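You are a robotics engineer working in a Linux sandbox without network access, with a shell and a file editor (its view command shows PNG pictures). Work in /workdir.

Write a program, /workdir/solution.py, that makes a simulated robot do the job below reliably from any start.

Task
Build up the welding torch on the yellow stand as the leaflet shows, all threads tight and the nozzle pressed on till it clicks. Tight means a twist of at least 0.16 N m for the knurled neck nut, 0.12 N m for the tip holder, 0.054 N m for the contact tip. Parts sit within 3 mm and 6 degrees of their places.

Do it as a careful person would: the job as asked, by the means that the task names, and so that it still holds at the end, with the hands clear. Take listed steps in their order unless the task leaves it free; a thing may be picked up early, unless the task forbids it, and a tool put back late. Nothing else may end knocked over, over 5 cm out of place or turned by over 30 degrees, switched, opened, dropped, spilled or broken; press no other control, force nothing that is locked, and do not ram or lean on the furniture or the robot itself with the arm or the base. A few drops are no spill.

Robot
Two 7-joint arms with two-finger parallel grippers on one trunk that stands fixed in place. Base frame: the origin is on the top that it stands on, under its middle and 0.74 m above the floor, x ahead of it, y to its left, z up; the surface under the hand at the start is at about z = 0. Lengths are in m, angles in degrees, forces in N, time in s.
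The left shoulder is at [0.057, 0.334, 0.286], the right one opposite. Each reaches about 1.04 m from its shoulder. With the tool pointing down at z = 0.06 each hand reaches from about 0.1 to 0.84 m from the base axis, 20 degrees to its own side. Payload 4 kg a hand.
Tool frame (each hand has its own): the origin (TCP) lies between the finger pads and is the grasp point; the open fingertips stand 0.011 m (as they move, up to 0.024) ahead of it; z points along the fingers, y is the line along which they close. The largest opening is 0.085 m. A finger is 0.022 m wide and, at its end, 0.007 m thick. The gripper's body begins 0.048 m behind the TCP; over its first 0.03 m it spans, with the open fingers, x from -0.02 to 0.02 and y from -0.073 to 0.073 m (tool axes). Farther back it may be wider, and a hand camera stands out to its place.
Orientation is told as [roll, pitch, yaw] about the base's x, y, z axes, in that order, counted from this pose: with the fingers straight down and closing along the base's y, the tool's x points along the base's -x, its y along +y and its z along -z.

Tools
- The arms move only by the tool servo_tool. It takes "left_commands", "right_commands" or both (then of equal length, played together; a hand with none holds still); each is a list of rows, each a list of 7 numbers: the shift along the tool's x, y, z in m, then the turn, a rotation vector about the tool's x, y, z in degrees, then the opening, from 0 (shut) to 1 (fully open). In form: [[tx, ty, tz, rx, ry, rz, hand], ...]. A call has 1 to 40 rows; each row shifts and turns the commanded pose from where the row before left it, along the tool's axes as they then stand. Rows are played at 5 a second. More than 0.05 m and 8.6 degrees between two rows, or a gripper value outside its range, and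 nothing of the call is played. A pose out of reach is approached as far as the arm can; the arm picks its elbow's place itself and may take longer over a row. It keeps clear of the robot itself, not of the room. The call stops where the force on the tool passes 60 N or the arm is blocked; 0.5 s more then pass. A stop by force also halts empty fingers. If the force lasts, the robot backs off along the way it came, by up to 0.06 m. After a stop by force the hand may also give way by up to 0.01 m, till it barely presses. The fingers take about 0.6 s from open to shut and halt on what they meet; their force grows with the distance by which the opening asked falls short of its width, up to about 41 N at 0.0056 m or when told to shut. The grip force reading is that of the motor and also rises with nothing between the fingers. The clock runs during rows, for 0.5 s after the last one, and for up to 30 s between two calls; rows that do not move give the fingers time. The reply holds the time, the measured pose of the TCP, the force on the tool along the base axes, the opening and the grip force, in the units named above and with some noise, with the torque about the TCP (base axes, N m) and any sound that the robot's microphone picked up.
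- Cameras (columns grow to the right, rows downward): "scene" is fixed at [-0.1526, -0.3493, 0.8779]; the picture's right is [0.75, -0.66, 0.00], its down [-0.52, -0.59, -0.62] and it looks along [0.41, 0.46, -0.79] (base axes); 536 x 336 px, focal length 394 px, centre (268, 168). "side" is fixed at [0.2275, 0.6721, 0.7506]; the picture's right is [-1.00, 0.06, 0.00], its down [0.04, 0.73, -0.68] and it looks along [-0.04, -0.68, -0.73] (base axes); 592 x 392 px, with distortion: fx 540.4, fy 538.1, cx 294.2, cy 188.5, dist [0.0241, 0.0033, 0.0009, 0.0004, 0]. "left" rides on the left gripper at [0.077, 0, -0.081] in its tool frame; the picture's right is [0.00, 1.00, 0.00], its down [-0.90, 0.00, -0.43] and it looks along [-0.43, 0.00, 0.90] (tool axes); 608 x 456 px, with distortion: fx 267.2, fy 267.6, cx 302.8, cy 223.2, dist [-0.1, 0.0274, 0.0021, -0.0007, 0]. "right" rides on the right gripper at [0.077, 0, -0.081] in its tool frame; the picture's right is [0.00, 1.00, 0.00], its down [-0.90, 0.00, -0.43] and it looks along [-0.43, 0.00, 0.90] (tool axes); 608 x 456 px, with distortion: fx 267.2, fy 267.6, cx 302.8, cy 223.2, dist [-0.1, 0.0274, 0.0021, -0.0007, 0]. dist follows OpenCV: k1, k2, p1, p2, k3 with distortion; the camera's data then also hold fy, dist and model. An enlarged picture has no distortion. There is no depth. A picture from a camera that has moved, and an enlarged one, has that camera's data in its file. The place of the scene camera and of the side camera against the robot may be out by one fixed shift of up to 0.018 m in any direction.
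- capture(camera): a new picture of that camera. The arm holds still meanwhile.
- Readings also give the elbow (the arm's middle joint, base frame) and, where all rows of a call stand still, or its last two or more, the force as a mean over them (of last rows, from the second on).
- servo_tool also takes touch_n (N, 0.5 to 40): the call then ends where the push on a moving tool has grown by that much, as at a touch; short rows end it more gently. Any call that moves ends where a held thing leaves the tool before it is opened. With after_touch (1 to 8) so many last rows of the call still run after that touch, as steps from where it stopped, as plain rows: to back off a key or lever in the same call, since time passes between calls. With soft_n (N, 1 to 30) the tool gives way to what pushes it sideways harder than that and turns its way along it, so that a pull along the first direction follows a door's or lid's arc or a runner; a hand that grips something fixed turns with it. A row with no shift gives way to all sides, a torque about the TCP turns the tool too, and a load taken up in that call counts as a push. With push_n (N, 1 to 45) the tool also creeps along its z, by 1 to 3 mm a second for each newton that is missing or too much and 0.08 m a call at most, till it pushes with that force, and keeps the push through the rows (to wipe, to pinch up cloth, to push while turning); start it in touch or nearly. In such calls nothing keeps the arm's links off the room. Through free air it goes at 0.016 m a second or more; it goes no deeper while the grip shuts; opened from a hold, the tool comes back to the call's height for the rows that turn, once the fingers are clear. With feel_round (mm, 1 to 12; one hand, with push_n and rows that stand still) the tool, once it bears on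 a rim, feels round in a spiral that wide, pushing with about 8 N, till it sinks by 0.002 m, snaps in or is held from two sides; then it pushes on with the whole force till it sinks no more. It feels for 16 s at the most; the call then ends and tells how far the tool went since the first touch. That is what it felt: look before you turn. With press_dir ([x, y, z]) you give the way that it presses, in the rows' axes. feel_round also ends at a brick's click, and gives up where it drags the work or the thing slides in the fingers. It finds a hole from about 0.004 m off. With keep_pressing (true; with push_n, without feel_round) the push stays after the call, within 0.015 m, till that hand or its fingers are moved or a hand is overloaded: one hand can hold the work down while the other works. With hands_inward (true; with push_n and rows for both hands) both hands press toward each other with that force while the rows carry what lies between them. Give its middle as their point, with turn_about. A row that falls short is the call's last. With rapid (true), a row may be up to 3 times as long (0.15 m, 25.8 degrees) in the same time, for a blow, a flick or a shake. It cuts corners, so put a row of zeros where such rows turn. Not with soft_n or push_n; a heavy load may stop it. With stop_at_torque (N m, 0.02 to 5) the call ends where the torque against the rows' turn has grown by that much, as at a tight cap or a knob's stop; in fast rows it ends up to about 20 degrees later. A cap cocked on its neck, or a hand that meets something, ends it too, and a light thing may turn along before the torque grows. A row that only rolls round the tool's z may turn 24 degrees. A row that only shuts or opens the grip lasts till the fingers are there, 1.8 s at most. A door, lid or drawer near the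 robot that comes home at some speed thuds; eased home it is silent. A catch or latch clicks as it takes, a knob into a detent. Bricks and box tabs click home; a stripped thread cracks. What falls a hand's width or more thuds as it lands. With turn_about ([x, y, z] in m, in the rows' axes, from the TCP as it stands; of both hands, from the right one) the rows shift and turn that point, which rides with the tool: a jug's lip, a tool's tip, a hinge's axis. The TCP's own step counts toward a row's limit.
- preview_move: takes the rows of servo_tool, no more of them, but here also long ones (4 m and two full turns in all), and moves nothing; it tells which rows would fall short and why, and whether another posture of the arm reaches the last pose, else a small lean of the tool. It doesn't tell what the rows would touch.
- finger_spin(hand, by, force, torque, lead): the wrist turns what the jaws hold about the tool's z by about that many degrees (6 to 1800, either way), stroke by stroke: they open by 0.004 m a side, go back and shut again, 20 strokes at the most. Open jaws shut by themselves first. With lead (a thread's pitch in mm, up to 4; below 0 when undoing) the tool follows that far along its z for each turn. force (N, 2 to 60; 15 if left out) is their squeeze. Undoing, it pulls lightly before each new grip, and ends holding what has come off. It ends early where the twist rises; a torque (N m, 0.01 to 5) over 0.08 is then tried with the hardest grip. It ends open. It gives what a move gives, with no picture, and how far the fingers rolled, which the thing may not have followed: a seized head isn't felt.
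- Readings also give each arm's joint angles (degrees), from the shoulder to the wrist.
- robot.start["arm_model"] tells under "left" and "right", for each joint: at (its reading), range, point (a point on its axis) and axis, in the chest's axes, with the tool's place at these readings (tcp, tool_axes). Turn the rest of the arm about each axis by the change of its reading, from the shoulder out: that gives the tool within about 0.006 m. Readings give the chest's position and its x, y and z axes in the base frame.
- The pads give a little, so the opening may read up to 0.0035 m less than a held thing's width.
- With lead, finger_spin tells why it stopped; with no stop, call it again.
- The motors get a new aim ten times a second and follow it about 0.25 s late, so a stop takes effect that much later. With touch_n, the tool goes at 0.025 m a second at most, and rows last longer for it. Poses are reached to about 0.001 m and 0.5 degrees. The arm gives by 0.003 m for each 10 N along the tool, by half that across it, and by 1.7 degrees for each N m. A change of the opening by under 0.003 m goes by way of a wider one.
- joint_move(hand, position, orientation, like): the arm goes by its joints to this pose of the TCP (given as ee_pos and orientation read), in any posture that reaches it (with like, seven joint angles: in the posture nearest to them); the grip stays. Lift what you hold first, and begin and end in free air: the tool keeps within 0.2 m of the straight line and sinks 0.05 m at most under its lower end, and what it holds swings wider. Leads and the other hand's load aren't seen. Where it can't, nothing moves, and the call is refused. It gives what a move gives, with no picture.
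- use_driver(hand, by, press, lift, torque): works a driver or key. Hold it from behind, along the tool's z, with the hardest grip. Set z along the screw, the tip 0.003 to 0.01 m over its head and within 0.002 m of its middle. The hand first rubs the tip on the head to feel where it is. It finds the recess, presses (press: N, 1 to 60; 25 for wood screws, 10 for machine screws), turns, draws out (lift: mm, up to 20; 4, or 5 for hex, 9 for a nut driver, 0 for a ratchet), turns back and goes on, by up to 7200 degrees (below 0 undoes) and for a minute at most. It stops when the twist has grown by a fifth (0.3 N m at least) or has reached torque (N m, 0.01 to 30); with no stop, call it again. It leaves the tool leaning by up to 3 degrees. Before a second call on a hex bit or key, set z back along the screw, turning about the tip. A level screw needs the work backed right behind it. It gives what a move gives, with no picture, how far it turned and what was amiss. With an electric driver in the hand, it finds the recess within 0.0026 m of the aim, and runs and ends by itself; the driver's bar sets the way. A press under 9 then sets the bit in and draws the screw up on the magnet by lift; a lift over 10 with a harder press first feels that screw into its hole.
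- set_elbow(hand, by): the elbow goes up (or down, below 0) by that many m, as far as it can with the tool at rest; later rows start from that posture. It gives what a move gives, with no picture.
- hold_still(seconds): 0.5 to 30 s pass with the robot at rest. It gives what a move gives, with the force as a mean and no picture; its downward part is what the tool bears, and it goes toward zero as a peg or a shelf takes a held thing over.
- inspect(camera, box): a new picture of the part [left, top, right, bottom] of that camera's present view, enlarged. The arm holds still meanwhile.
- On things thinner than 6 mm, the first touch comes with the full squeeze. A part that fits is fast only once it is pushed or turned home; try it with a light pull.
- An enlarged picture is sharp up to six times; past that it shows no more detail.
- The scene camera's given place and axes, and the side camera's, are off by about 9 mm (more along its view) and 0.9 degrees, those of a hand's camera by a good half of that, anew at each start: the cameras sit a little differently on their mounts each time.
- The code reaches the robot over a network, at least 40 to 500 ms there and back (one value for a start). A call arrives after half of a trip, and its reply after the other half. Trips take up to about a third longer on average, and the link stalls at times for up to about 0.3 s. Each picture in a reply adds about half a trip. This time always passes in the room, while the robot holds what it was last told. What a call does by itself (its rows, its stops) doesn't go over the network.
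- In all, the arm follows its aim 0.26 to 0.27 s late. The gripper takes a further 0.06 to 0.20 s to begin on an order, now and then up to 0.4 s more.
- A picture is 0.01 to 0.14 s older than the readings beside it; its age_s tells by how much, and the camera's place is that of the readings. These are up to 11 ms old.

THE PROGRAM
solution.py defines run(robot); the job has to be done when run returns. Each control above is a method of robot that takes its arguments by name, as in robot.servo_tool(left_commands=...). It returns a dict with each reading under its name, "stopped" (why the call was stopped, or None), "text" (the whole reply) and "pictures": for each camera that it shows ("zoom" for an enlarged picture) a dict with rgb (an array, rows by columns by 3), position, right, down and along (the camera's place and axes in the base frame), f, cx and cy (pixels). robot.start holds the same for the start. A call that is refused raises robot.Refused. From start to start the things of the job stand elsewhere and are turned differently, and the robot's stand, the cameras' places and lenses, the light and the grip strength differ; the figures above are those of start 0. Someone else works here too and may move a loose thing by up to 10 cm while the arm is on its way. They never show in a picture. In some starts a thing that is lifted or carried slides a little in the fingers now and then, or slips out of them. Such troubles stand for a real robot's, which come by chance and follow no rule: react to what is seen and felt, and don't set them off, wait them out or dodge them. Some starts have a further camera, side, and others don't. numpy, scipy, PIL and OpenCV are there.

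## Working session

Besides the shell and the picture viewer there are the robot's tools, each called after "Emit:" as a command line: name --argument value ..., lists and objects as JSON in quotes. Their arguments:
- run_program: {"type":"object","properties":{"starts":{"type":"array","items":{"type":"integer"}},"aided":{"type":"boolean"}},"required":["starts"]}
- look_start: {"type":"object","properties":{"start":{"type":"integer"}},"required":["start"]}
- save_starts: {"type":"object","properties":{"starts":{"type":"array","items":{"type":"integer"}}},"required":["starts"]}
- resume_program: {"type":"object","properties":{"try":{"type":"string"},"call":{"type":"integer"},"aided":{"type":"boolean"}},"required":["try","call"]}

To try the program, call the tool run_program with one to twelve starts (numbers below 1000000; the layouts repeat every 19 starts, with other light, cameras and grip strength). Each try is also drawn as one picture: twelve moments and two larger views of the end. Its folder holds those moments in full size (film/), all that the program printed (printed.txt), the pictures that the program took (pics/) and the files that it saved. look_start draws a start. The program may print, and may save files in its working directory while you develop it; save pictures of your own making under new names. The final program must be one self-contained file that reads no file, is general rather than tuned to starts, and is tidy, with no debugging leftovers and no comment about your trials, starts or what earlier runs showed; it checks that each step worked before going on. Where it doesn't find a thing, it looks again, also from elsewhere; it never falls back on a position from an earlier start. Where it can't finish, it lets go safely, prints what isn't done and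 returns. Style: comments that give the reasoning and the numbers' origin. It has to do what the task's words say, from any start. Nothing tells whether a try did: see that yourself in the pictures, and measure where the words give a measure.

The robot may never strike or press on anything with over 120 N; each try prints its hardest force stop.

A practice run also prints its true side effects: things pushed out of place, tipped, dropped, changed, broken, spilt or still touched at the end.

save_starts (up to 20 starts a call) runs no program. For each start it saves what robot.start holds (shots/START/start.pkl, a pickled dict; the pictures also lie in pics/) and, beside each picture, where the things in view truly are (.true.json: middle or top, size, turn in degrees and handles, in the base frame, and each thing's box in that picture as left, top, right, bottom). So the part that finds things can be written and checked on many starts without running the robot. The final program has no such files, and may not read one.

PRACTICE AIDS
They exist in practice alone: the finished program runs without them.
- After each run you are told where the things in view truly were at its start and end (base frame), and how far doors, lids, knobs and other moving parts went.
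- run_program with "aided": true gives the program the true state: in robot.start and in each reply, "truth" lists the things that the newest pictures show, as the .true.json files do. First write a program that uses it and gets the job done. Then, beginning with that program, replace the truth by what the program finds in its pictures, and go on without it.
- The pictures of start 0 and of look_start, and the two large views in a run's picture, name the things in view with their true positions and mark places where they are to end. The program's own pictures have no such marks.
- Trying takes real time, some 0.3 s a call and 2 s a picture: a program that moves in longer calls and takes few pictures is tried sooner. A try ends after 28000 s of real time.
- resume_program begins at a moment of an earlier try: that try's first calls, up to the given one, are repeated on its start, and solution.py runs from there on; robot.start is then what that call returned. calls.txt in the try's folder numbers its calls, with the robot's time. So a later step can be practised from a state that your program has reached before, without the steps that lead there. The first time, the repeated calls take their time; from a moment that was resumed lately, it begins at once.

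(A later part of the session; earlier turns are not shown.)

```bash
cd /workdir; mkdir -p dev; cat > dev/tr.py <<'E'
import json,glob,pickle,sys
def truth(s):
    T={}
    for f in glob.glob(f'/workdir/shots/{s}/pics/*.true.json'):
        for t in json.load(open(f))['things']: T[t['name']]=t
    return T
if __name__=='__main__':
  for s in range(20):
    T=truth(s); st=pickle.load(open(f'/workdir/shots/{s}/start.pkl','rb'))
    print('---',s,st['left_ee_pos'],st['right_ee_pos'],st['chest position'],list(st['pictures']),st['arm_model']['left']['point'][0],st['arm_model']['right']['point'][0])
    for n,t in sorted(T.items()): print('  ',n,{k:v for k,v in t.items() if k not in('name','box')})
E
python3 dev/tr.py
```

```text
--- 0 [0.4069, 0.2138, 0.3751] [0.4161, -0.1959, 0.3496] [0.0001, -0.0001, 0.2858] ['scene', 'right', 'left', 'side'] [0.06, 0.33, -0.1283] [0.06, -0.33, -0.1283]
   contact tip {'centre': [0.191, -0.076, 0.026], 'size': [0.01, 0.01, 0.032], 'yaw': 65.0, 'tilt': 0, 'foot_top_z': [0.01, 0.042]}
   gas diffuser {'centre': [0.259, 0.243, 0.007], 'size': [0.019, 0.019, 0.014], 'yaw': 4.0, 'tilt': 0, 'foot_top_z': [0.0, 0.014]}
   gas nozzle {'centre': [0.206, 0.286, 0.034], 'size': [0.027, 0.027, 0.067], 'yaw': -100.0, 'tilt': 0, 'foot_top_z': [0.0, 0.067]}
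   insulator {'centre': [0.236, 0.143, 0.007], 'size': [0.027, 0.027, 0.014], 'yaw': -139.0, 'tilt': 0, 'foot_top_z': [0.0, 0.014]}
   knurled neck nut {'centre': [0.28, -0.098, 0.01], 'size': [0.038, 0.038, 0.019], 'yaw': 39.0, 'tilt': 0, 'foot_top_z': [0.0, 0.019]}
   leaflet {'centre': [0.537, 0.029, 0.133], 'size': [0.42, 0.193, 0.265], 'yaw': -108.0, 'tilt': 0, 'foot_top_z': [0.0, 0.265]}
   nylon block {'centre': [0.269, -0.291, 0.012], 'size': [0.12, 0.06, 0.024], 'yaw': -115.0, 'tilt': 0, 'foot_top_z': [0.0, 0.024]}
   tip holder {'centre': [0.207, -0.145, 0.014], 'size': [0.016, 0.018, 0.028], 'yaw': -62.0, 'tilt': 0, 'foot_top_z': [0.0, 0.028]}
   torch neck {'centre': [0.256, -0.318, 0.065], 'size': [0.022, 0.022, 0.11], 'yaw': -115.0, 'tilt': 0, 'foot_top_z': [0.01, 0.12]}
--- 1 [0.4545, -0.0702, 0.3789] [0.4471, -0.5755, 0.3296] [-0.0001, 0.0001, 0.2858] ['scene', 'right', 'left', 'side'] [0.06, 0.33, -0.1283] [0.06, -0.33, -0.1283]
   contact tip {'centre': [0.18, -0.51, 0.016], 'size': [0.01, 0.01, 0.032], 'yaw': -113.0, 'tilt': 0, 'foot_top_z': [0.0, 0.032]}
   gas diffuser {'centre': [0.099, -0.149, 0.007], 'size': [0.019, 0.019, 0.014], 'yaw': -76.0, 'tilt': 0, 'foot_top_z': [0.0, 0.014]}
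   gas nozzle {'centre': [0.246, -0.015, 0.034], 'size': [0.027, 0.027, 0.067], 'yaw': -68.0, 'tilt': 0, 'foot_top_z': [0.0, 0.067]}
   insulator {'centre': [0.351, 0.323, 0.007], 'size': [0.027, 0.027, 0.014], 'yaw': 93.0, 'tilt': 0, 'foot_top_z': [0.0, 0.014]}
   knurled neck nut {'centre': [0.279, 0.191, 0.01], 'size': [0.038, 0.038, 0.019], 'yaw': 56.0, 'tilt': 0, 'foot_top_z': [0.0, 0.019]}
   leaflet {'centre': [0.523, 0.02, 0.133], 'size': [0.42, 0.193, 0.265], 'yaw': -71.0, 'tilt': 0, 'foot_top_z': [0.0, 0.265]}
   tip holder {'centre': [0.423, -0.36, 0.014], 'size': [0.016, 0.018, 0.028], 'yaw': -38.0, 'tilt': 0, 'foot_top_z': [0.0, 0.028]}
   torch neck {'centre': [0.268, -0.299, 0.065], 'size': [0.022, 0.022, 0.11], 'yaw': -56.0, 'tilt': 0, 'foot_top_z': [0.01, 0.12]}
--- 2 [0.4428, 0.1246, 0.3037] [0.4091, -0.2098, 0.3488] [-0.0001, -0.0001, 0.2857] ['scene', 'right', 'left', 'side'] [0.06, 0.33, -0.1283] [0.06, -0.33, -0.1283]
   contact tip {'centre': [0.445, -0.145, 0.026], 'size': [0.01, 0.01, 0.032], 'yaw': -161.0, 'tilt': 0, 'foot_top_z': [0.01, 0.042]}
   gas diffuser {'centre': [0.224, -0.041, 0.007], 'size': [0.019, 0.019, 0.014], 'yaw': 152.0, 'tilt': 0, 'foot_top_z': [0.0, 0.014]}
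   gas nozzle {'centre': [0.287, -0.074, 0.034], 'size': [0.027, 0.027, 0.067], 'yaw': -143.0, 'tilt': 0, 'foot_top_z': [0.0, 0.067]}
   insulator {'centre': [0.282, -0.137, 0.007], 'size': [0.027, 0.027, 0.014], 'yaw': -116.0, 'tilt': 0, 'foot_top_z': [0.0, 0.014]}
   knurled neck nut {'centre': [0.202, -0.266, 0.01], 'size': [0.038, 0.038, 0.019], 'yaw': -85.0, 'tilt': 0, 'foot_top_z': [0.0, 0.019]}
   leaflet {'centre': [0.506, 0.246, 0.133], 'size': [0.42, 0.193, 0.265], 'yaw': -11.0, 'tilt': 0, 'foot_top_z': [0.0, 0.265]}
   nylon block {'centre': [0.659, -0.108, 0.012], 'size': [0.12, 0.06, 0.024], 'yaw': 7.0, 'tilt': 0, 'foot_top_z': [0.0, 0.024]}
   tip holder {'centre': [0.612, 0.046, 0.014], 'size': [0.016, 0.018, 0.028], 'yaw': 160.0, 'tilt': 0, 'foot_top_z': [0.0, 0.028]}
   torch neck {'centre': [0.689, -0.104, 0.065], 'size': [0.022, 0.022, 0.11], 'yaw': 7.0, 'tilt': 0, 'foot_top_z': [0.01, 0.12]}
--- 3 [0.5427, -0.0313, 0.323] [0.4256, -0.4587, 0.3885] [-0.0001, 0.0001, 0.2858] ['scene', 'right', 'left', 'side'] [0.06, 0.33, -0.1283] [0.06, -0.33, -0.1283]
   contact tip {'centre': [0.255, -0.542, 0.016], 'size': [0.01, 0.01, 0.032], 'yaw': 131.0, 'tilt': 0, 'foot_top_z': [0.0, 0.032]}
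   gas diffuser {'centre': [0.049, 0.178, 0.007], 'size': [0.019, 0.019, 0.014], 'yaw': 74.0, 'tilt': 0, 'foot_top_z': [0.0, 0.014]}
   gas nozzle {'centre': [0.357, -0.044, 0.034], 'size': [0.027, 0.027, 0.067], 'yaw': 57.0, 'tilt': 0, 'foot_top_z': [0.0, 0.067]}
   insulator {'centre': [0.289, 0.156, 0.007], 'size': [0.027, 0.027, 0.014], 'yaw': 153.0, 'tilt': 0, 'foot_top_z': [0.0, 0.014]}
   knurled neck nut {'centre': [0.066, -0.173, 0.01], 'size': [0.038, 0.038, 0.019], 'yaw': -143.0, 'tilt': 0, 'foot_top_z': [0.0, 0.019]}
   leaflet {'centre': [0.544, -0.239, 0.133], 'size': [0.42, 0.193, 0.265], 'yaw': -106.0, 'tilt': 0, 'foot_top_z': [0.0, 0.265]}
   nylon block {'centre': [0.287, -0.433, 0.012], 'size': [0.12, 0.06, 0.024], 'yaw': -68.0, 'tilt': 0, 'foot_top_z': [0.0, 0.024]}
   tip holder {'centre': [0.279, 0.016, 0.014], 'size': [0.016, 0.018, 0.028], 'yaw': -80.0, 'tilt': 0, 'foot_top_z': [0.0, 0.028]}
   torch neck {'centre': [0.299, -0.461, 0.065], 'size': [0.022, 0.022, 0.11], 'yaw': -68.0, 'tilt': 0, 'foot_top_z': [0.01, 0.12]}
--- 4 [0.46, -0.0065, 0.3697] [0.4365, -0.4499, 0.3709] [-0.0002, 0.0001, 0.2857] ['scene', 'right', 'left', 'side'] [0.06, 0.33, -0.1283] [0.06, -0.33, -0.1283]
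   contact tip {'centre': [0.319, -0.131, 0.016], 'size': [0.01, 0.01, 0.032], 'yaw': 171.0, 'tilt': 0, 'foot_top_z': [0.0, 0.032]}
   gas diffuser {'centre': [0.145, -0.214, 0.007], 'size': [0.019, 0.019, 0.014], 'yaw': 69.0, 'tilt': 0, 'foot_top_z': [0.0, 0.014]}
   gas nozzle {'centre': [0.218, -0.062, 0.034], 'size': [0.027, 0.027, 0.067], 'yaw': 146.0, 'tilt': 0, 'foot_top_z': [0.0, 0.067]}
   insulator {'centre': [0.165, 0.314, 0.007], 'size': [0.027, 0.027, 0.014], 'yaw': -51.0, 'tilt': 0, 'foot_top_z': [0.0, 0.014]}
   knurled neck nut {'centre': [0.079, -0.145, 0.01], 'size': [0.038, 0.038, 0.019], 'yaw': 103.0, 'tilt': 0, 'foot_top_z': [0.0, 0.019]}
   leaflet {'centre': [0.463, -0.206, 0.133], 'size': [0.42, 0.193, 0.265], 'yaw': -87.0, 'tilt': 0, 'foot_top_z': [0.0, 0.265]}
   nylon block {'centre': [0.239, -0.429, 0.012], 'size': [0.12, 0.06, 0.024], 'yaw': -75.0, 'tilt': 0, 'foot_top_z': [0.0, 0.024]}
   tip holder {'centre': [0.267, -0.318, 0.014], 'size': [0.016, 0.018, 0.028], 'yaw': 162.0, 'tilt': 0, 'foot_top_z': [0.0, 0.028]}
   torch neck {'centre': [0.247, -0.458, 0.065], 'size': [0.022, 0.022, 0.11], 'yaw': -75.0, 'tilt': 0, 'foot_top_z': [0.01, 0.12]}
--- 5 [0.368, 0.0787, 0.3419] [0.3917, -0.2413, 0.3791] [0.0, 0.0002, 0.286] ['scene', 'right', 'left', 'side'] [0.06, 0.33, -0.1283] [0.06, -0.33, -0.1283]
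   contact tip {'centre': [0.736, -0.191, 0.016], 'size': [0.01, 0.01, 0.032], 'yaw': -109.0, 'tilt': 0, 'foot_top_z': [0.0, 0.032]}
   gas diffuser {'centre': [0.335, -0.239, 0.007], 'size': [0.019, 0.019, 0.014], 'yaw': 18.0, 'tilt': 0, 'foot_top_z': [0.0, 0.014]}
   gas nozzle {'centre': [0.432, -0.014, 0.034], 'size': [0.027, 0.027, 0.067], 'yaw': -65.0, 'tilt': 0, 'foot_top_z': [0.0, 0.067]}
   insulator {'centre': [0.103, -0.19, 0.007], 'size': [0.027, 0.027, 0.014], 'yaw': -106.0, 'tilt': 0, 'foot_top_z': [0.0, 0.014]}
   knurled neck nut {'centre': [0.257, -0.147, 0.01], 'size': [0.038, 0.038, 0.019], 'yaw': -156.0, 'tilt': 0, 'foot_top_z': [0.0, 0.019]}
   leaflet {'centre': [0.496, 0.222, 0.133], 'size': [0.42, 0.193, 0.265], 'yaw': -1.0, 'tilt': 0, 'foot_top_z': [0.0, 0.265]}
   tip holder {'centre': [0.672, -0.186, 0.014], 'size': [0.016, 0.018, 0.028], 'yaw': -135.0, 'tilt': 0, 'foot_top_z': [0.0, 0.028]}
   torch neck {'centre': [0.703, -0.017, 0.065], 'size': [0.022, 0.022, 0.11], 'yaw': 10.0, 'tilt': 0, 'foot_top_z': [0.01, 0.12]}
--- 6 [0.5433, -0.0118, 0.2794] [0.4137, -0.5619, 0.2927] [0.0001, -0.0, 0.2858] ['scene', 'right', 'left', 'side'] [0.06, 0.33, -0.1283] [0.06, -0.33, -0.1283]
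   contact tip {'centre': [0.343, -0.276, 0.016], 'size': [0.01, 0.01, 0.032], 'yaw': -50.0, 'tilt': 0, 'foot_top_z': [0.0, 0.032]}
   gas diffuser {'centre': [0.205, -0.265, 0.007], 'size': [0.019, 0.019, 0.014], 'yaw': 13.0, 'tilt': 0, 'foot_top_z': [0.0, 0.014]}
   gas nozzle {'centre': [0.104, 0.239, 0.034], 'size': [0.027, 0.027, 0.067], 'yaw': 82.0, 'tilt': 0, 'foot_top_z': [0.0, 0.067]}
   insulator {'centre': [0.323, 0.284, 0.007], 'size': [0.027, 0.027, 0.014], 'yaw': 74.0, 'tilt': 0, 'foot_top_z': [0.0, 0.014]}
   knurled neck nut {'centre': [0.367, -0.223, 0.01], 'size': [0.038, 0.038, 0.019], 'yaw': 35.0, 'tilt': 0, 'foot_top_z': [0.0, 0.019]}
   leaflet {'centre': [0.592, -0.109, 0.133], 'size': [0.42, 0.193, 0.265], 'yaw': -69.0, 'tilt': 0, 'foot_top_z': [0.0, 0.265]}
   nylon block {'centre': [0.233, -0.445, 0.012], 'size': [0.12, 0.06, 0.024], 'yaw': -97.0, 'tilt': 0, 'foot_top_z': [0.0, 0.024]}
   tip holder {'centre': [0.309, -0.228, 0.014], 'size': [0.016, 0.018, 0.028], 'yaw': 22.0, 'tilt': 0, 'foot_top_z': [0.0, 0.028]}
   torch neck {'centre': [0.229, -0.475, 0.065], 'size': [0.022, 0.022, 0.11], 'yaw': -97.0, 'tilt': 0, 'foot_top_z': [0.01, 0.12]}
--- 7 [0.4593, 0.0211, 0.3887] [0.3338, -0.3162, 0.3822] [-0.0, -0.0001, 0.2857] ['scene', 'right', 'left', 'side'] [0.06, 0.33, -0.1283] [0.06, -0.33, -0.1283]
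   contact tip {'centre': [0.247, -0.233, 0.016], 'size': [0.01, 0.01, 0.032], 'yaw': -126.0, 'tilt': 0, 'foot_top_z': [0.0, 0.032]}
   gas diffuser {'centre': [0.332, 0.087, 0.007], 'size': [0.019, 0.019, 0.014], 'yaw': -103.0, 'tilt': 0, 'foot_top_z': [0.0, 0.014]}
   gas nozzle {'centre': [0.262, 0.123, 0.034], 'size': [0.027, 0.027, 0.067], 'yaw': -17.0, 'tilt': 0, 'foot_top_z': [0.0, 0.067]}
   insulator {'centre': [0.119, 0.111, 0.007], 'size': [0.027, 0.027, 0.014], 'yaw': 124.0, 'tilt': 0, 'foot_top_z': [0.0, 0.014]}
   knurled neck nut {'centre': [0.166, 0.044, 0.01], 'size': [0.038, 0.038, 0.019], 'yaw': 57.0, 'tilt': 0, 'foot_top_z': [0.0, 0.019]}
   leaflet {'centre': [0.548, -0.058, 0.133], 'size': [0.42, 0.193, 0.265], 'yaw': -109.0, 'tilt': 0, 'foot_top_z': [0.0, 0.265]}
   nylon block {'centre': [0.323, -0.382, 0.012], 'size': [0.12, 0.06, 0.024], 'yaw': -111.0, 'tilt': 0, 'foot_top_z': [0.0, 0.024]}
   tip holder {'centre': [0.137, -0.016, 0.014], 'size': [0.016, 0.018, 0.028], 'yaw': -49.0, 'tilt': 0, 'foot_top_z': [0.0, 0.028]}
   torch neck {'centre': [0.312, -0.41, 0.065], 'size': [0.022, 0.022, 0.11], 'yaw': -111.0, 'tilt': 0, 'foot_top_z': [0.01, 0.12]}
--- 8 [0.4537, 0.0743, 0.3852] [0.373, -0.2688, 0.3348] [0.0001, -0.0002, 0.2858] ['scene', 'right', 'left', 'side'] [0.06, 0.33, -0.1283] [0.06, -0.33, -0.1283]
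   contact tip {'centre': [0.608, -0.004, 0.016], 'size': [0.01, 0.01, 0.032], 'yaw': -96.0, 'tilt': 0, 'foot_top_z': [0.0, 0.032]}
   gas diffuser {'centre': [0.387, -0.068, 0.007], 'size': [0.019, 0.019, 0.014], 'yaw': 127.0, 'tilt': 0, 'foot_top_z': [0.0, 0.014]}
   gas nozzle {'centre': [0.294, -0.056, 0.034], 'size': [0.027, 0.027, 0.067], 'yaw': -132.0, 'tilt': 0, 'foot_top_z': [0.0, 0.067]}
   insulator {'centre': [0.222, -0.121, 0.007], 'size': [0.027, 0.027, 0.014], 'yaw': 156.0, 'tilt': 0, 'foot_top_z': [0.0, 0.014]}
   knurled neck nut {'centre': [0.689, -0.152, 0.01], 'size': [0.038, 0.038, 0.019], 'yaw': -157.0, 'tilt': 0, 'foot_top_z': [0.0, 0.019]}
   leaflet {'centre': [0.579, 0.178, 0.133], 'size': [0.42, 0.193, 0.265], 'yaw': 1.0, 'tilt': 0, 'foot_top_z': [0.0, 0.265]}
   tip holder {'centre': [0.565, 0.003, 0.014], 'size': [0.016, 0.018, 0.028], 'yaw': -130.0, 'tilt': 0, 'foot_top_z': [0.0, 0.028]}
   torch neck {'centre': [0.833, -0.207, 0.065], 'size': [0.022, 0.022, 0.11], 'yaw': -36.0, 'tilt': 0, 'foot_top_z': [0.01, 0.12]}
--- 9 [0.456, 0.0595, 0.3824] [0.5011, -0.4867, 0.3299] [-0.0001, -0.0, 0.2858] ['scene', 'right', 'left', 'side'] [0.06, 0.33, -0.1283] [0.06, -0.33, -0.1283]
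   contact tip {'centre': [0.852, -0.067, 0.005], 'size': [0.01, 0.01, 0.032], 'yaw': 32.0, 'tilt': 90, 'foot_top_z': [-0.001, 0.011]}
   gas diffuser {'centre': [0.386, -0.313, 0.007], 'size': [0.019, 0.019, 0.014], 'yaw': 79.0, 'tilt': 0, 'foot_top_z': [0.0, 0.014]}
   gas nozzle {'centre': [0.208, -0.03, 0.034], 'size': [0.027, 0.027, 0.067], 'yaw': 176.0, 'tilt': 0, 'foot_top_z': [0.0, 0.067]}
   insulator {'centre': [0.342, -0.008, 0.007], 'size': [0.027, 0.027, 0.014], 'yaw': 158.0, 'tilt': 0, 'foot_top_z': [0.0, 0.014]}
   knurled neck nut {'centre': [0.297, -0.099, 0.01], 'size': [0.038, 0.038, 0.019], 'yaw': -63.0, 'tilt': 0, 'foot_top_z': [0.0, 0.019]}
   leaflet {'centre': [0.451, 0.198, 0.133], 'size': [0.42, 0.193, 0.265], 'yaw': -7.0, 'tilt': 0, 'foot_top_z': [0.0, 0.265]}
   tip holder {'centre': [0.605, -0.192, 0.014], 'size': [0.016, 0.018, 0.028], 'yaw': 106.0, 'tilt': 0, 'foot_top_z': [0.0, 0.028]}
   torch neck {'centre': [0.835, -0.113, 0.065], 'size': [0.022, 0.022, 0.11], 'yaw': -1.0, 'tilt': 0, 'foot_top_z': [0.01, 0.12]}
--- 10 [0.4529, 0.0804, 0.3393] [0.4586, -0.292, 0.355] [-0.0002, 0.0001, 0.2858] ['scene', 'right', 'left', 'side'] [0.06, 0.33, -0.1283] [0.06, -0.33, -0.1283]
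   contact tip {'centre': [0.512, -0.051, 0.005], 'size': [0.01, 0.01, 0.032], 'yaw': -127.0, 'tilt': 90, 'foot_top_z': [-0.001, 0.011]}
   gas diffuser {'centre': [0.537, -0.067, 0.007], 'size': [0.019, 0.019, 0.014], 'yaw': 106.0, 'tilt': 0, 'foot_top_z': [0.0, 0.014]}
   gas nozzle {'centre': [0.247, -0.094, 0.034], 'size': [0.027, 0.027, 0.067], 'yaw': 162.0, 'tilt': 0, 'foot_top_z': [0.0, 0.067]}
   insulator {'centre': [0.052, -0.091, 0.007], 'size': [0.027, 0.027, 0.014], 'yaw': -121.0, 'tilt': 0, 'foot_top_z': [0.0, 0.014]}
   knurled neck nut {'centre': [0.154, -0.213, 0.01], 'size': [0.038, 0.038, 0.019], 'yaw': 23.0, 'tilt': 0, 'foot_top_z': [0.0, 0.019]}
   leaflet {'centre': [0.422, 0.238, 0.133], 'size': [0.42, 0.193, 0.265], 'yaw': -17.0, 'tilt': 0, 'foot_top_z': [0.0, 0.265]}
   nylon block {'centre': [0.684, -0.17, 0.012], 'size': [0.12, 0.06, 0.024], 'yaw': -9.0, 'tilt': 0, 'foot_top_z': [0.0, 0.024]}
   tip holder {'centre': [0.757, -0.251, 0.014], 'size': [0.016, 0.018, 0.028], 'yaw': -90.0, 'tilt': 0, 'foot_top_z': [0.0, 0.028]}
   torch neck {'centre': [0.713, -0.175, 0.065], 'size': [0.022, 0.022, 0.11], 'yaw': -9.0, 'tilt': 0, 'foot_top_z': [0.01, 0.12]}
--- 11 [0.3686, 0.0759, 0.3384] [0.409, -0.2105, 0.382] [0.0001, -0.0001, 0.2858] ['scene', 'right', 'left', 'side'] [0.06, 0.33, -0.1283] [0.06, -0.33, -0.1283]
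   contact tip {'centre': [0.633, -0.064, 0.016], 'size': [0.01, 0.01, 0.032], 'yaw': -2.0, 'tilt': 0, 'foot_top_z': [0.0, 0.032]}
   gas diffuser {'centre': [0.387, 0.034, 0.007], 'size': [0.019, 0.019, 0.014], 'yaw': 24.0, 'tilt': 0, 'foot_top_z': [0.0, 0.014]}
   gas nozzle {'centre': [0.074, -0.07, 0.034], 'size': [0.027, 0.027, 0.067], 'yaw': -22.0, 'tilt': 0, 'foot_top_z': [0.0, 0.067]}
   insulator {'centre': [0.239, -0.038, 0.007], 'size': [0.027, 0.027, 0.014], 'yaw': 95.0, 'tilt': 0, 'foot_top_z': [0.0, 0.014]}
   knurled neck nut {'centre': [0.745, -0.116, 0.01], 'size': [0.038, 0.038, 0.019], 'yaw': 22.0, 'tilt': 0, 'foot_top_z': [0.0, 0.019]}
   leaflet {'centre': [0.457, 0.193, 0.133], 'size': [0.42, 0.193, 0.265], 'yaw': 2.0, 'tilt': 0, 'foot_top_z': [0.0, 0.265]}
   tip holder {'centre': [0.358, -0.076, 0.014], 'size': [0.016, 0.018, 0.028], 'yaw': 127.0, 'tilt': 0, 'foot_top_z': [0.0, 0.028]}
   torch neck {'centre': [0.839, -0.01, 0.065], 'size': [0.022, 0.022, 0.11], 'yaw': -33.0, 'tilt': 0, 'foot_top_z': [0.01, 0.12]}
--- 12 [0.4583, -0.0358, 0.3884] [0.3962, -0.4859, 0.3595] [-0.0002, -0.0001, 0.2858] ['scene', 'right', 'left', 'side'] [0.06, 0.33, -0.1283] [0.06, -0.33, -0.1283]
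   contact tip {'centre': [0.167, -0.3, 0.016], 'size': [0.01, 0.01, 0.032], 'yaw': 40.0, 'tilt': 0, 'foot_top_z': [0.0, 0.032]}
   gas diffuser {'centre': [0.098, 0.145, 0.007], 'size': [0.019, 0.019, 0.014], 'yaw': 27.0, 'tilt': 0, 'foot_top_z': [0.0, 0.014]}
   gas nozzle {'centre': [0.216, 0.119, 0.034], 'size': [0.027, 0.027, 0.067], 'yaw': 8.0, 'tilt': 0, 'foot_top_z': [0.0, 0.067]}
   insulator {'centre': [0.342, 0.026, 0.007], 'size': [0.027, 0.027, 0.014], 'yaw': -74.0, 'tilt': 0, 'foot_top_z': [0.0, 0.014]}
   knurled neck nut {'centre': [0.185, 0.257, 0.01], 'size': [0.038, 0.038, 0.019], 'yaw': -110.0, 'tilt': 0, 'foot_top_z': [0.0, 0.019]}
   leaflet {'centre': [0.482, -0.247, 0.133], 'size': [0.42, 0.193, 0.265], 'yaw': -79.0, 'tilt': 0, 'foot_top_z': [0.0, 0.265]}
   nylon block {'centre': [0.226, -0.46, 0.012], 'size': [0.12, 0.06, 0.024], 'yaw': -115.0, 'tilt': 0, 'foot_top_z': [0.0, 0.024]}
   tip holder {'centre': [0.244, -0.325, 0.014], 'size': [0.016, 0.018, 0.028], 'yaw': -70.0, 'tilt': 0, 'foot_top_z': [0.0, 0.028]}
   torch neck {'centre': [0.213, -0.487, 0.065], 'size': [0.022, 0.022, 0.11], 'yaw': -115.0, 'tilt': 0, 'foot_top_z': [0.01, 0.12]}
--- 13 [0.4579, 0.0432, 0.3627] [0.4678, -0.4509, 0.3492] [-0.0001, 0.0001, 0.2858] ['scene', 'right', 'left', 'side'] [0.06, 0.33, -0.1283] [0.06, -0.33, -0.1283]
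   contact tip {'centre': [0.825, -0.078, 0.016], 'size': [0.01, 0.01, 0.032], 'yaw': -102.0, 'tilt': 0, 'foot_top_z': [0.0, 0.032]}
   gas diffuser {'centre': [0.293, -0.004, 0.007], 'size': [0.019, 0.019, 0.014], 'yaw': -17.0, 'tilt': 0, 'foot_top_z': [0.0, 0.014]}
   gas nozzle {'centre': [0.211, -0.25, 0.034], 'size': [0.027, 0.027, 0.067], 'yaw': -21.0, 'tilt': 0, 'foot_top_z': [0.0, 0.067]}
   insulator {'centre': [0.259, -0.119, 0.007], 'size': [0.027, 0.027, 0.014], 'yaw': -32.0, 'tilt': 0, 'foot_top_z': [0.0, 0.014]}
   knurled neck nut {'centre': [0.172, -0.165, 0.01], 'size': [0.038, 0.038, 0.019], 'yaw': -135.0, 'tilt': 0, 'foot_top_z': [0.0, 0.019]}
   leaflet {'centre': [0.531, 0.191, 0.133], 'size': [0.42, 0.193, 0.265], 'yaw': 10.0, 'tilt': 0, 'foot_top_z': [0.0, 0.265]}
   nylon block {'centre': [0.693, -0.062, 0.012], 'size': [0.12, 0.06, 0.024], 'yaw': 11.0, 'tilt': 0, 'foot_top_z': [0.0, 0.024]}
   tip holder {'centre': [0.539, -0.27, 0.014], 'size': [0.016, 0.018, 0.028], 'yaw': 104.0, 'tilt': 0, 'foot_top_z': [0.0, 0.028]}
   torch neck {'centre': [0.722, -0.057, 0.065], 'size': [0.022, 0.022, 0.11], 'yaw': 11.0, 'tilt': 0, 'foot_top_z': [0.01, 0.12]}
--- 14 [0.4529, 0.079, 0.386] [0.4733, -0.2668, 0.3148] [0.0, 0.0, 0.2857] ['scene', 'right', 'left', 'side'] [0.06, 0.33, -0.1283] [0.06, -0.33, -0.1283]
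   contact tip {'centre': [0.864, -0.201, 0.016], 'size': [0.01, 0.01, 0.032], 'yaw': 38.0, 'tilt': 0, 'foot_top_z': [0.0, 0.032]}
   gas diffuser {'centre': [0.573, -0.015, 0.007], 'size': [0.019, 0.019, 0.014], 'yaw': 73.0, 'tilt': 0, 'foot_top_z': [0.0, 0.014]}
   gas nozzle {'centre': [0.267, -0.173, 0.034], 'size': [0.027, 0.027, 0.067], 'yaw': 93.0, 'tilt': 0, 'foot_top_z': [0.0, 0.067]}
   insulator {'centre': [0.399, -0.139, 0.007], 'size': [0.027, 0.027, 0.014], 'yaw': -7.0, 'tilt': 0, 'foot_top_z': [0.0, 0.014]}
   knurled neck nut {'centre': [0.736, -0.087, 0.01], 'size': [0.038, 0.038, 0.019], 'yaw': -160.0, 'tilt': 0, 'foot_top_z': [0.0, 0.019]}
   leaflet {'centre': [0.532, 0.238, 0.133], 'size': [0.42, 0.193, 0.265], 'yaw': 5.0, 'tilt': 0, 'foot_top_z': [0.0, 0.265]}
   tip holder {'centre': [0.44, -0.064, 0.014], 'size': [0.016, 0.018, 0.028], 'yaw': -161.0, 'tilt': 0, 'foot_top_z': [0.0, 0.028]}
   torch neck {'centre': [0.885, -0.151, 0.065], 'size': [0.022, 0.022, 0.11], 'yaw': 22.0, 'tilt': 0, 'foot_top_z': [0.01, 0.12]}
--- 15 [0.4793, 0.256, 0.3384] [0.3628, -0.1, 0.3883] [0.0, -0.0, 0.286] ['scene', 'right', 'left', 'side'] [0.06, 0.33, -0.1283] [0.06, -0.33, -0.1283]
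   contact tip {'centre': [0.114, -0.167, 0.016], 'size': [0.01, 0.01, 0.032], 'yaw': -55.0, 'tilt': 0, 'foot_top_z': [0.0, 0.032]}
   gas diffuser {'centre': [0.154, 0.138, 0.007], 'size': [0.019, 0.019, 0.014], 'yaw': 79.0, 'tilt': 0, 'foot_top_z': [0.0, 0.014]}
   gas nozzle {'centre': [0.239, 0.335, 0.034], 'size': [0.027, 0.027, 0.067], 'yaw': 14.0, 'tilt': 0, 'foot_top_z': [0.0, 0.067]}
   insulator {'centre': [0.211, 0.27, 0.007], 'size': [0.027, 0.027, 0.014], 'yaw': 123.0, 'tilt': 0, 'foot_top_z': [0.0, 0.014]}
   knurled neck nut {'centre': [0.228, 0.117, 0.01], 'size': [0.038, 0.038, 0.019], 'yaw': 38.0, 'tilt': 0, 'foot_top_z': [0.0, 0.019]}
   leaflet {'centre': [0.523, -0.013, 0.133], 'size': [0.42, 0.193, 0.265], 'yaw': -78.0, 'tilt': 0, 'foot_top_z': [0.0, 0.265]}
   nylon block {'centre': [0.305, -0.287, 0.012], 'size': [0.12, 0.06, 0.024], 'yaw': -71.0, 'tilt': 0, 'foot_top_z': [0.0, 0.024]}
   tip holder {'centre': [0.213, 0.055, 0.014], 'size': [0.016, 0.018, 0.028], 'yaw': 68.0, 'tilt': 0, 'foot_top_z': [0.0, 0.028]}
   torch neck {'centre': [0.315, -0.315, 0.065], 'size': [0.022, 0.022, 0.11], 'yaw': -71.0, 'tilt': 0, 'foot_top_z': [0.01, 0.12]}
--- 16 [0.4581, -0.0407, 0.3885] [0.3782, -0.5001, 0.3205] [-0.0, 0.0, 0.286] ['scene', 'right', 'left', 'side'] [0.06, 0.33, -0.1283] [0.06, -0.33, -0.1283]
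   contact tip {'centre': [0.2, -0.345, 0.016], 'size': [0.01, 0.01, 0.032], 'yaw': 160.0, 'tilt': 0, 'foot_top_z': [0.0, 0.032]}
   gas diffuser {'centre': [0.254, 0.162, 0.007], 'size': [0.019, 0.019, 0.014], 'yaw': 42.0, 'tilt': 0, 'foot_top_z': [0.0, 0.014]}
   gas nozzle {'centre': [0.281, -0.031, 0.034], 'size': [0.027, 0.027, 0.067], 'yaw': -81.0, 'tilt': 0, 'foot_top_z': [0.0, 0.067]}
   insulator {'centre': [0.086, 0.1, 0.007], 'size': [0.027, 0.027, 0.014], 'yaw': 55.0, 'tilt': 0, 'foot_top_z': [0.0, 0.014]}
   knurled neck nut {'centre': [0.316, 0.138, 0.01], 'size': [0.038, 0.038, 0.019], 'yaw': 145.0, 'tilt': 0, 'foot_top_z': [0.0, 0.019]}
   leaflet {'centre': [0.5, -0.126, 0.133], 'size': [0.42, 0.193, 0.265], 'yaw': -100.0, 'tilt': 0, 'foot_top_z': [0.0, 0.265]}
   nylon block {'centre': [0.3, -0.5, 0.012], 'size': [0.12, 0.06, 0.024], 'yaw': -106.0, 'tilt': 0, 'foot_top_z': [0.0, 0.024]}
   tip holder {'centre': [0.271, -0.296, 0.014], 'size': [0.016, 0.018, 0.028], 'yaw': -58.0, 'tilt': 0, 'foot_top_z': [0.0, 0.028]}
   torch neck {'centre': [0.291, -0.529, 0.065], 'size': [0.022, 0.022, 0.11], 'yaw': -106.0, 'tilt': 0, 'foot_top_z': [0.01, 0.12]}
--- 17 [0.5054, 0.3712, 0.2844] [0.3757, -0.017, 0.3649] [0.0, 0.0, 0.2859] ['scene', 'right', 'left', 'side'] [0.06, 0.33, -0.1283] [0.06, -0.33, -0.1283]
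   contact tip {'centre': [0.417, 0.043, 0.016], 'size': [0.01, 0.01, 0.032], 'yaw': -86.0, 'tilt': 0, 'foot_top_z': [0.0, 0.032]}
   gas diffuser {'centre': [0.665, 0.313, 0.007], 'size': [0.019, 0.019, 0.014], 'yaw': -169.0, 'tilt': 0, 'foot_top_z': [0.0, 0.014]}
   gas nozzle {'centre': [0.7, 0.066, 0.034], 'size': [0.027, 0.027, 0.067], 'yaw': 85.0, 'tilt': 0, 'foot_top_z': [0.0, 0.067]}
   insulator {'centre': [0.553, 0.203, 0.007], 'size': [0.027, 0.027, 0.014], 'yaw': -50.0, 'tilt': 0, 'foot_top_z': [0.0, 0.014]}
   knurled neck nut {'centre': [0.824, 0.159, 0.01], 'size': [0.038, 0.038, 0.019], 'yaw': -19.0, 'tilt': 0, 'foot_top_z': [0.0, 0.019]}
   leaflet {'centre': [0.663, -0.145, 0.133], 'size': [0.42, 0.193, 0.265], 'yaw': 177.0, 'tilt': 0, 'foot_top_z': [0.0, 0.265]}
   nylon block {'centre': [0.361, 0.255, 0.012], 'size': [0.12, 0.06, 0.024], 'yaw': 153.0, 'tilt': 0, 'foot_top_z': [0.0, 0.024]}
   tip holder {'centre': [0.4, 0.105, 0.014], 'size': [0.016, 0.018, 0.028], 'yaw': 132.0, 'tilt': 0, 'foot_top_z': [0.0, 0.028]}
   torch neck {'centre': [0.334, 0.268, 0.065], 'size': [0.022, 0.022, 0.11], 'yaw': 153.0, 'tilt': 0, 'foot_top_z': [0.01, 0.12]}
--- 18 [0.4513, 0.0893, 0.3153] [0.3537, -0.2938, 0.3529] [0.0001, 0.0, 0.2856] ['scene', 'right', 'left', 'side'] [0.06, 0.33, -0.1283] [0.06, -0.33, -0.1283]
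   contact tip {'centre': [0.918, -0.027, 0.016], 'size': [0.01, 0.01, 0.032], 'yaw': 124.0, 'tilt': 0, 'foot_top_z': [0.0, 0.032]}
   gas diffuser {'centre': [0.105, -0.097, 0.007], 'size': [0.019, 0.019, 0.014], 'yaw': 23.0, 'tilt': 0, 'foot_top_z': [0.0, 0.014]}
   gas nozzle {'centre': [0.339, -0.111, 0.034], 'size': [0.027, 0.027, 0.067], 'yaw': -90.0, 'tilt': 0, 'foot_top_z': [0.0, 0.067]}
   insulator {'centre': [0.308, -0.204, 0.007], 'size': [0.027, 0.027, 0.014], 'yaw': -165.0, 'tilt': 0, 'foot_top_z': [0.0, 0.014]}
   knurled neck nut {'centre': [0.67, -0.009, 0.01], 'size': [0.038, 0.038, 0.019], 'yaw': 75.0, 'tilt': 0, 'foot_top_z': [0.0, 0.019]}
   leaflet {'centre': [0.65, 0.163, 0.133], 'size': [0.42, 0.193, 0.265], 'yaw': 9.0, 'tilt': 0, 'foot_top_z': [0.0, 0.265]}
   tip holder {'centre': [0.63, -0.085, 0.014], 'size': [0.016, 0.018, 0.028], 'yaw': -78.0, 'tilt': 0, 'foot_top_z': [0.0, 0.028]}
   torch neck {'centre': [0.885, -0.194, 0.065], 'size': [0.022, 0.022, 0.11], 'yaw': 6.0, 'tilt': 0, 'foot_top_z': [0.01, 0.12]}
--- 19 [0.4156, 0.1967, 0.3493] [0.4363, -0.1454, 0.3575] [0.0002, -0.0, 0.2859] ['scene', 'right', 'left', 'side'] [0.06, 0.33, -0.1283] [0.06, -0.33, -0.1283]
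   contact tip {'centre': [0.191, -0.076, 0.026], 'size': [0.01, 0.01, 0.032], 'yaw': 65.0, 'tilt': 0, 'foot_top_z': [0.01, 0.042]}
   gas diffuser {'centre': [0.259, 0.243, 0.007], 'size': [0.019, 0.019, 0.014], 'yaw': 4.0, 'tilt': 0, 'foot_top_z': [0.0, 0.014]}
   gas nozzle {'centre': [0.206, 0.286, 0.034], 'size': [0.027, 0.027, 0.067], 'yaw': -100.0, 'tilt': 0, 'foot_top_z': [0.0, 0.067]}
   insulator {'centre': [0.236, 0.143, 0.007], 'size': [0.027, 0.027, 0.014], 'yaw': -139.0, 'tilt': 0, 'foot_top_z': [0.0, 0.014]}
   knurled neck nut {'centre': [0.28, -0.098, 0.01], 'size': [0.038, 0.038, 0.019], 'yaw': 39.0, 'tilt': 0, 'foot_top_z': [0.0, 0.019]}
   leaflet {'centre': [0.537, 0.029, 0.133], 'size': [0.42, 0.193, 0.265], 'yaw': -108.0, 'tilt': 0, 'foot_top_z': [0.0, 0.265]}
   nylon block {'centre': [0.269, -0.291, 0.012], 'size': [0.12, 0.06, 0.024], 'yaw': -115.0, 'tilt': 0, 'foot_top_z': [0.0, 0.024]}
   tip holder {'centre': [0.207, -0.145, 0.014], 'size': [0.016, 0.018, 0.028], 'yaw': -62.0, 'tilt': 0, 'foot_top_z': [0.0, 0.028]}
   torch neck {'centre': [0.256, -0.318, 0.065], 'size': [0.022, 0.022, 0.11], 'yaw': -115.0, 'tilt': 0, 'foot_top_z': [0.01, 0.12]}
```

```bash
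cd /workdir; python3 -c "
from PIL import Image
import pickle
for cam in ['scene','side']:
    ims=[Image.fromarray(pickle.load(open(f'shots/{s}/start.pkl','rb'))['pictures'][cam]['rgb']) for s in range(12)]
    print([i.size for i in ims])
    M=Image.new('RGB',(600*3,400*4))
    for i,im in enumerate(ims): M.paste(im,(i%3*600,i//3*400))
    M.save(f'dev/m_{cam}.png')
"
```

```text
[(536, 336), (536, 336), (536, 336), (536, 336), (536, 336), (536, 336), (536, 336), (536, 336), (536, 336), (536, 336), (536, 336), (536, 336)]
[(592, 392), (592, 392), (592, 392), (592, 392), (592, 392), (592, 392), (592, 392), (592, 392), (592, 392), (592, 392), (592, 392), (592, 392)]
```

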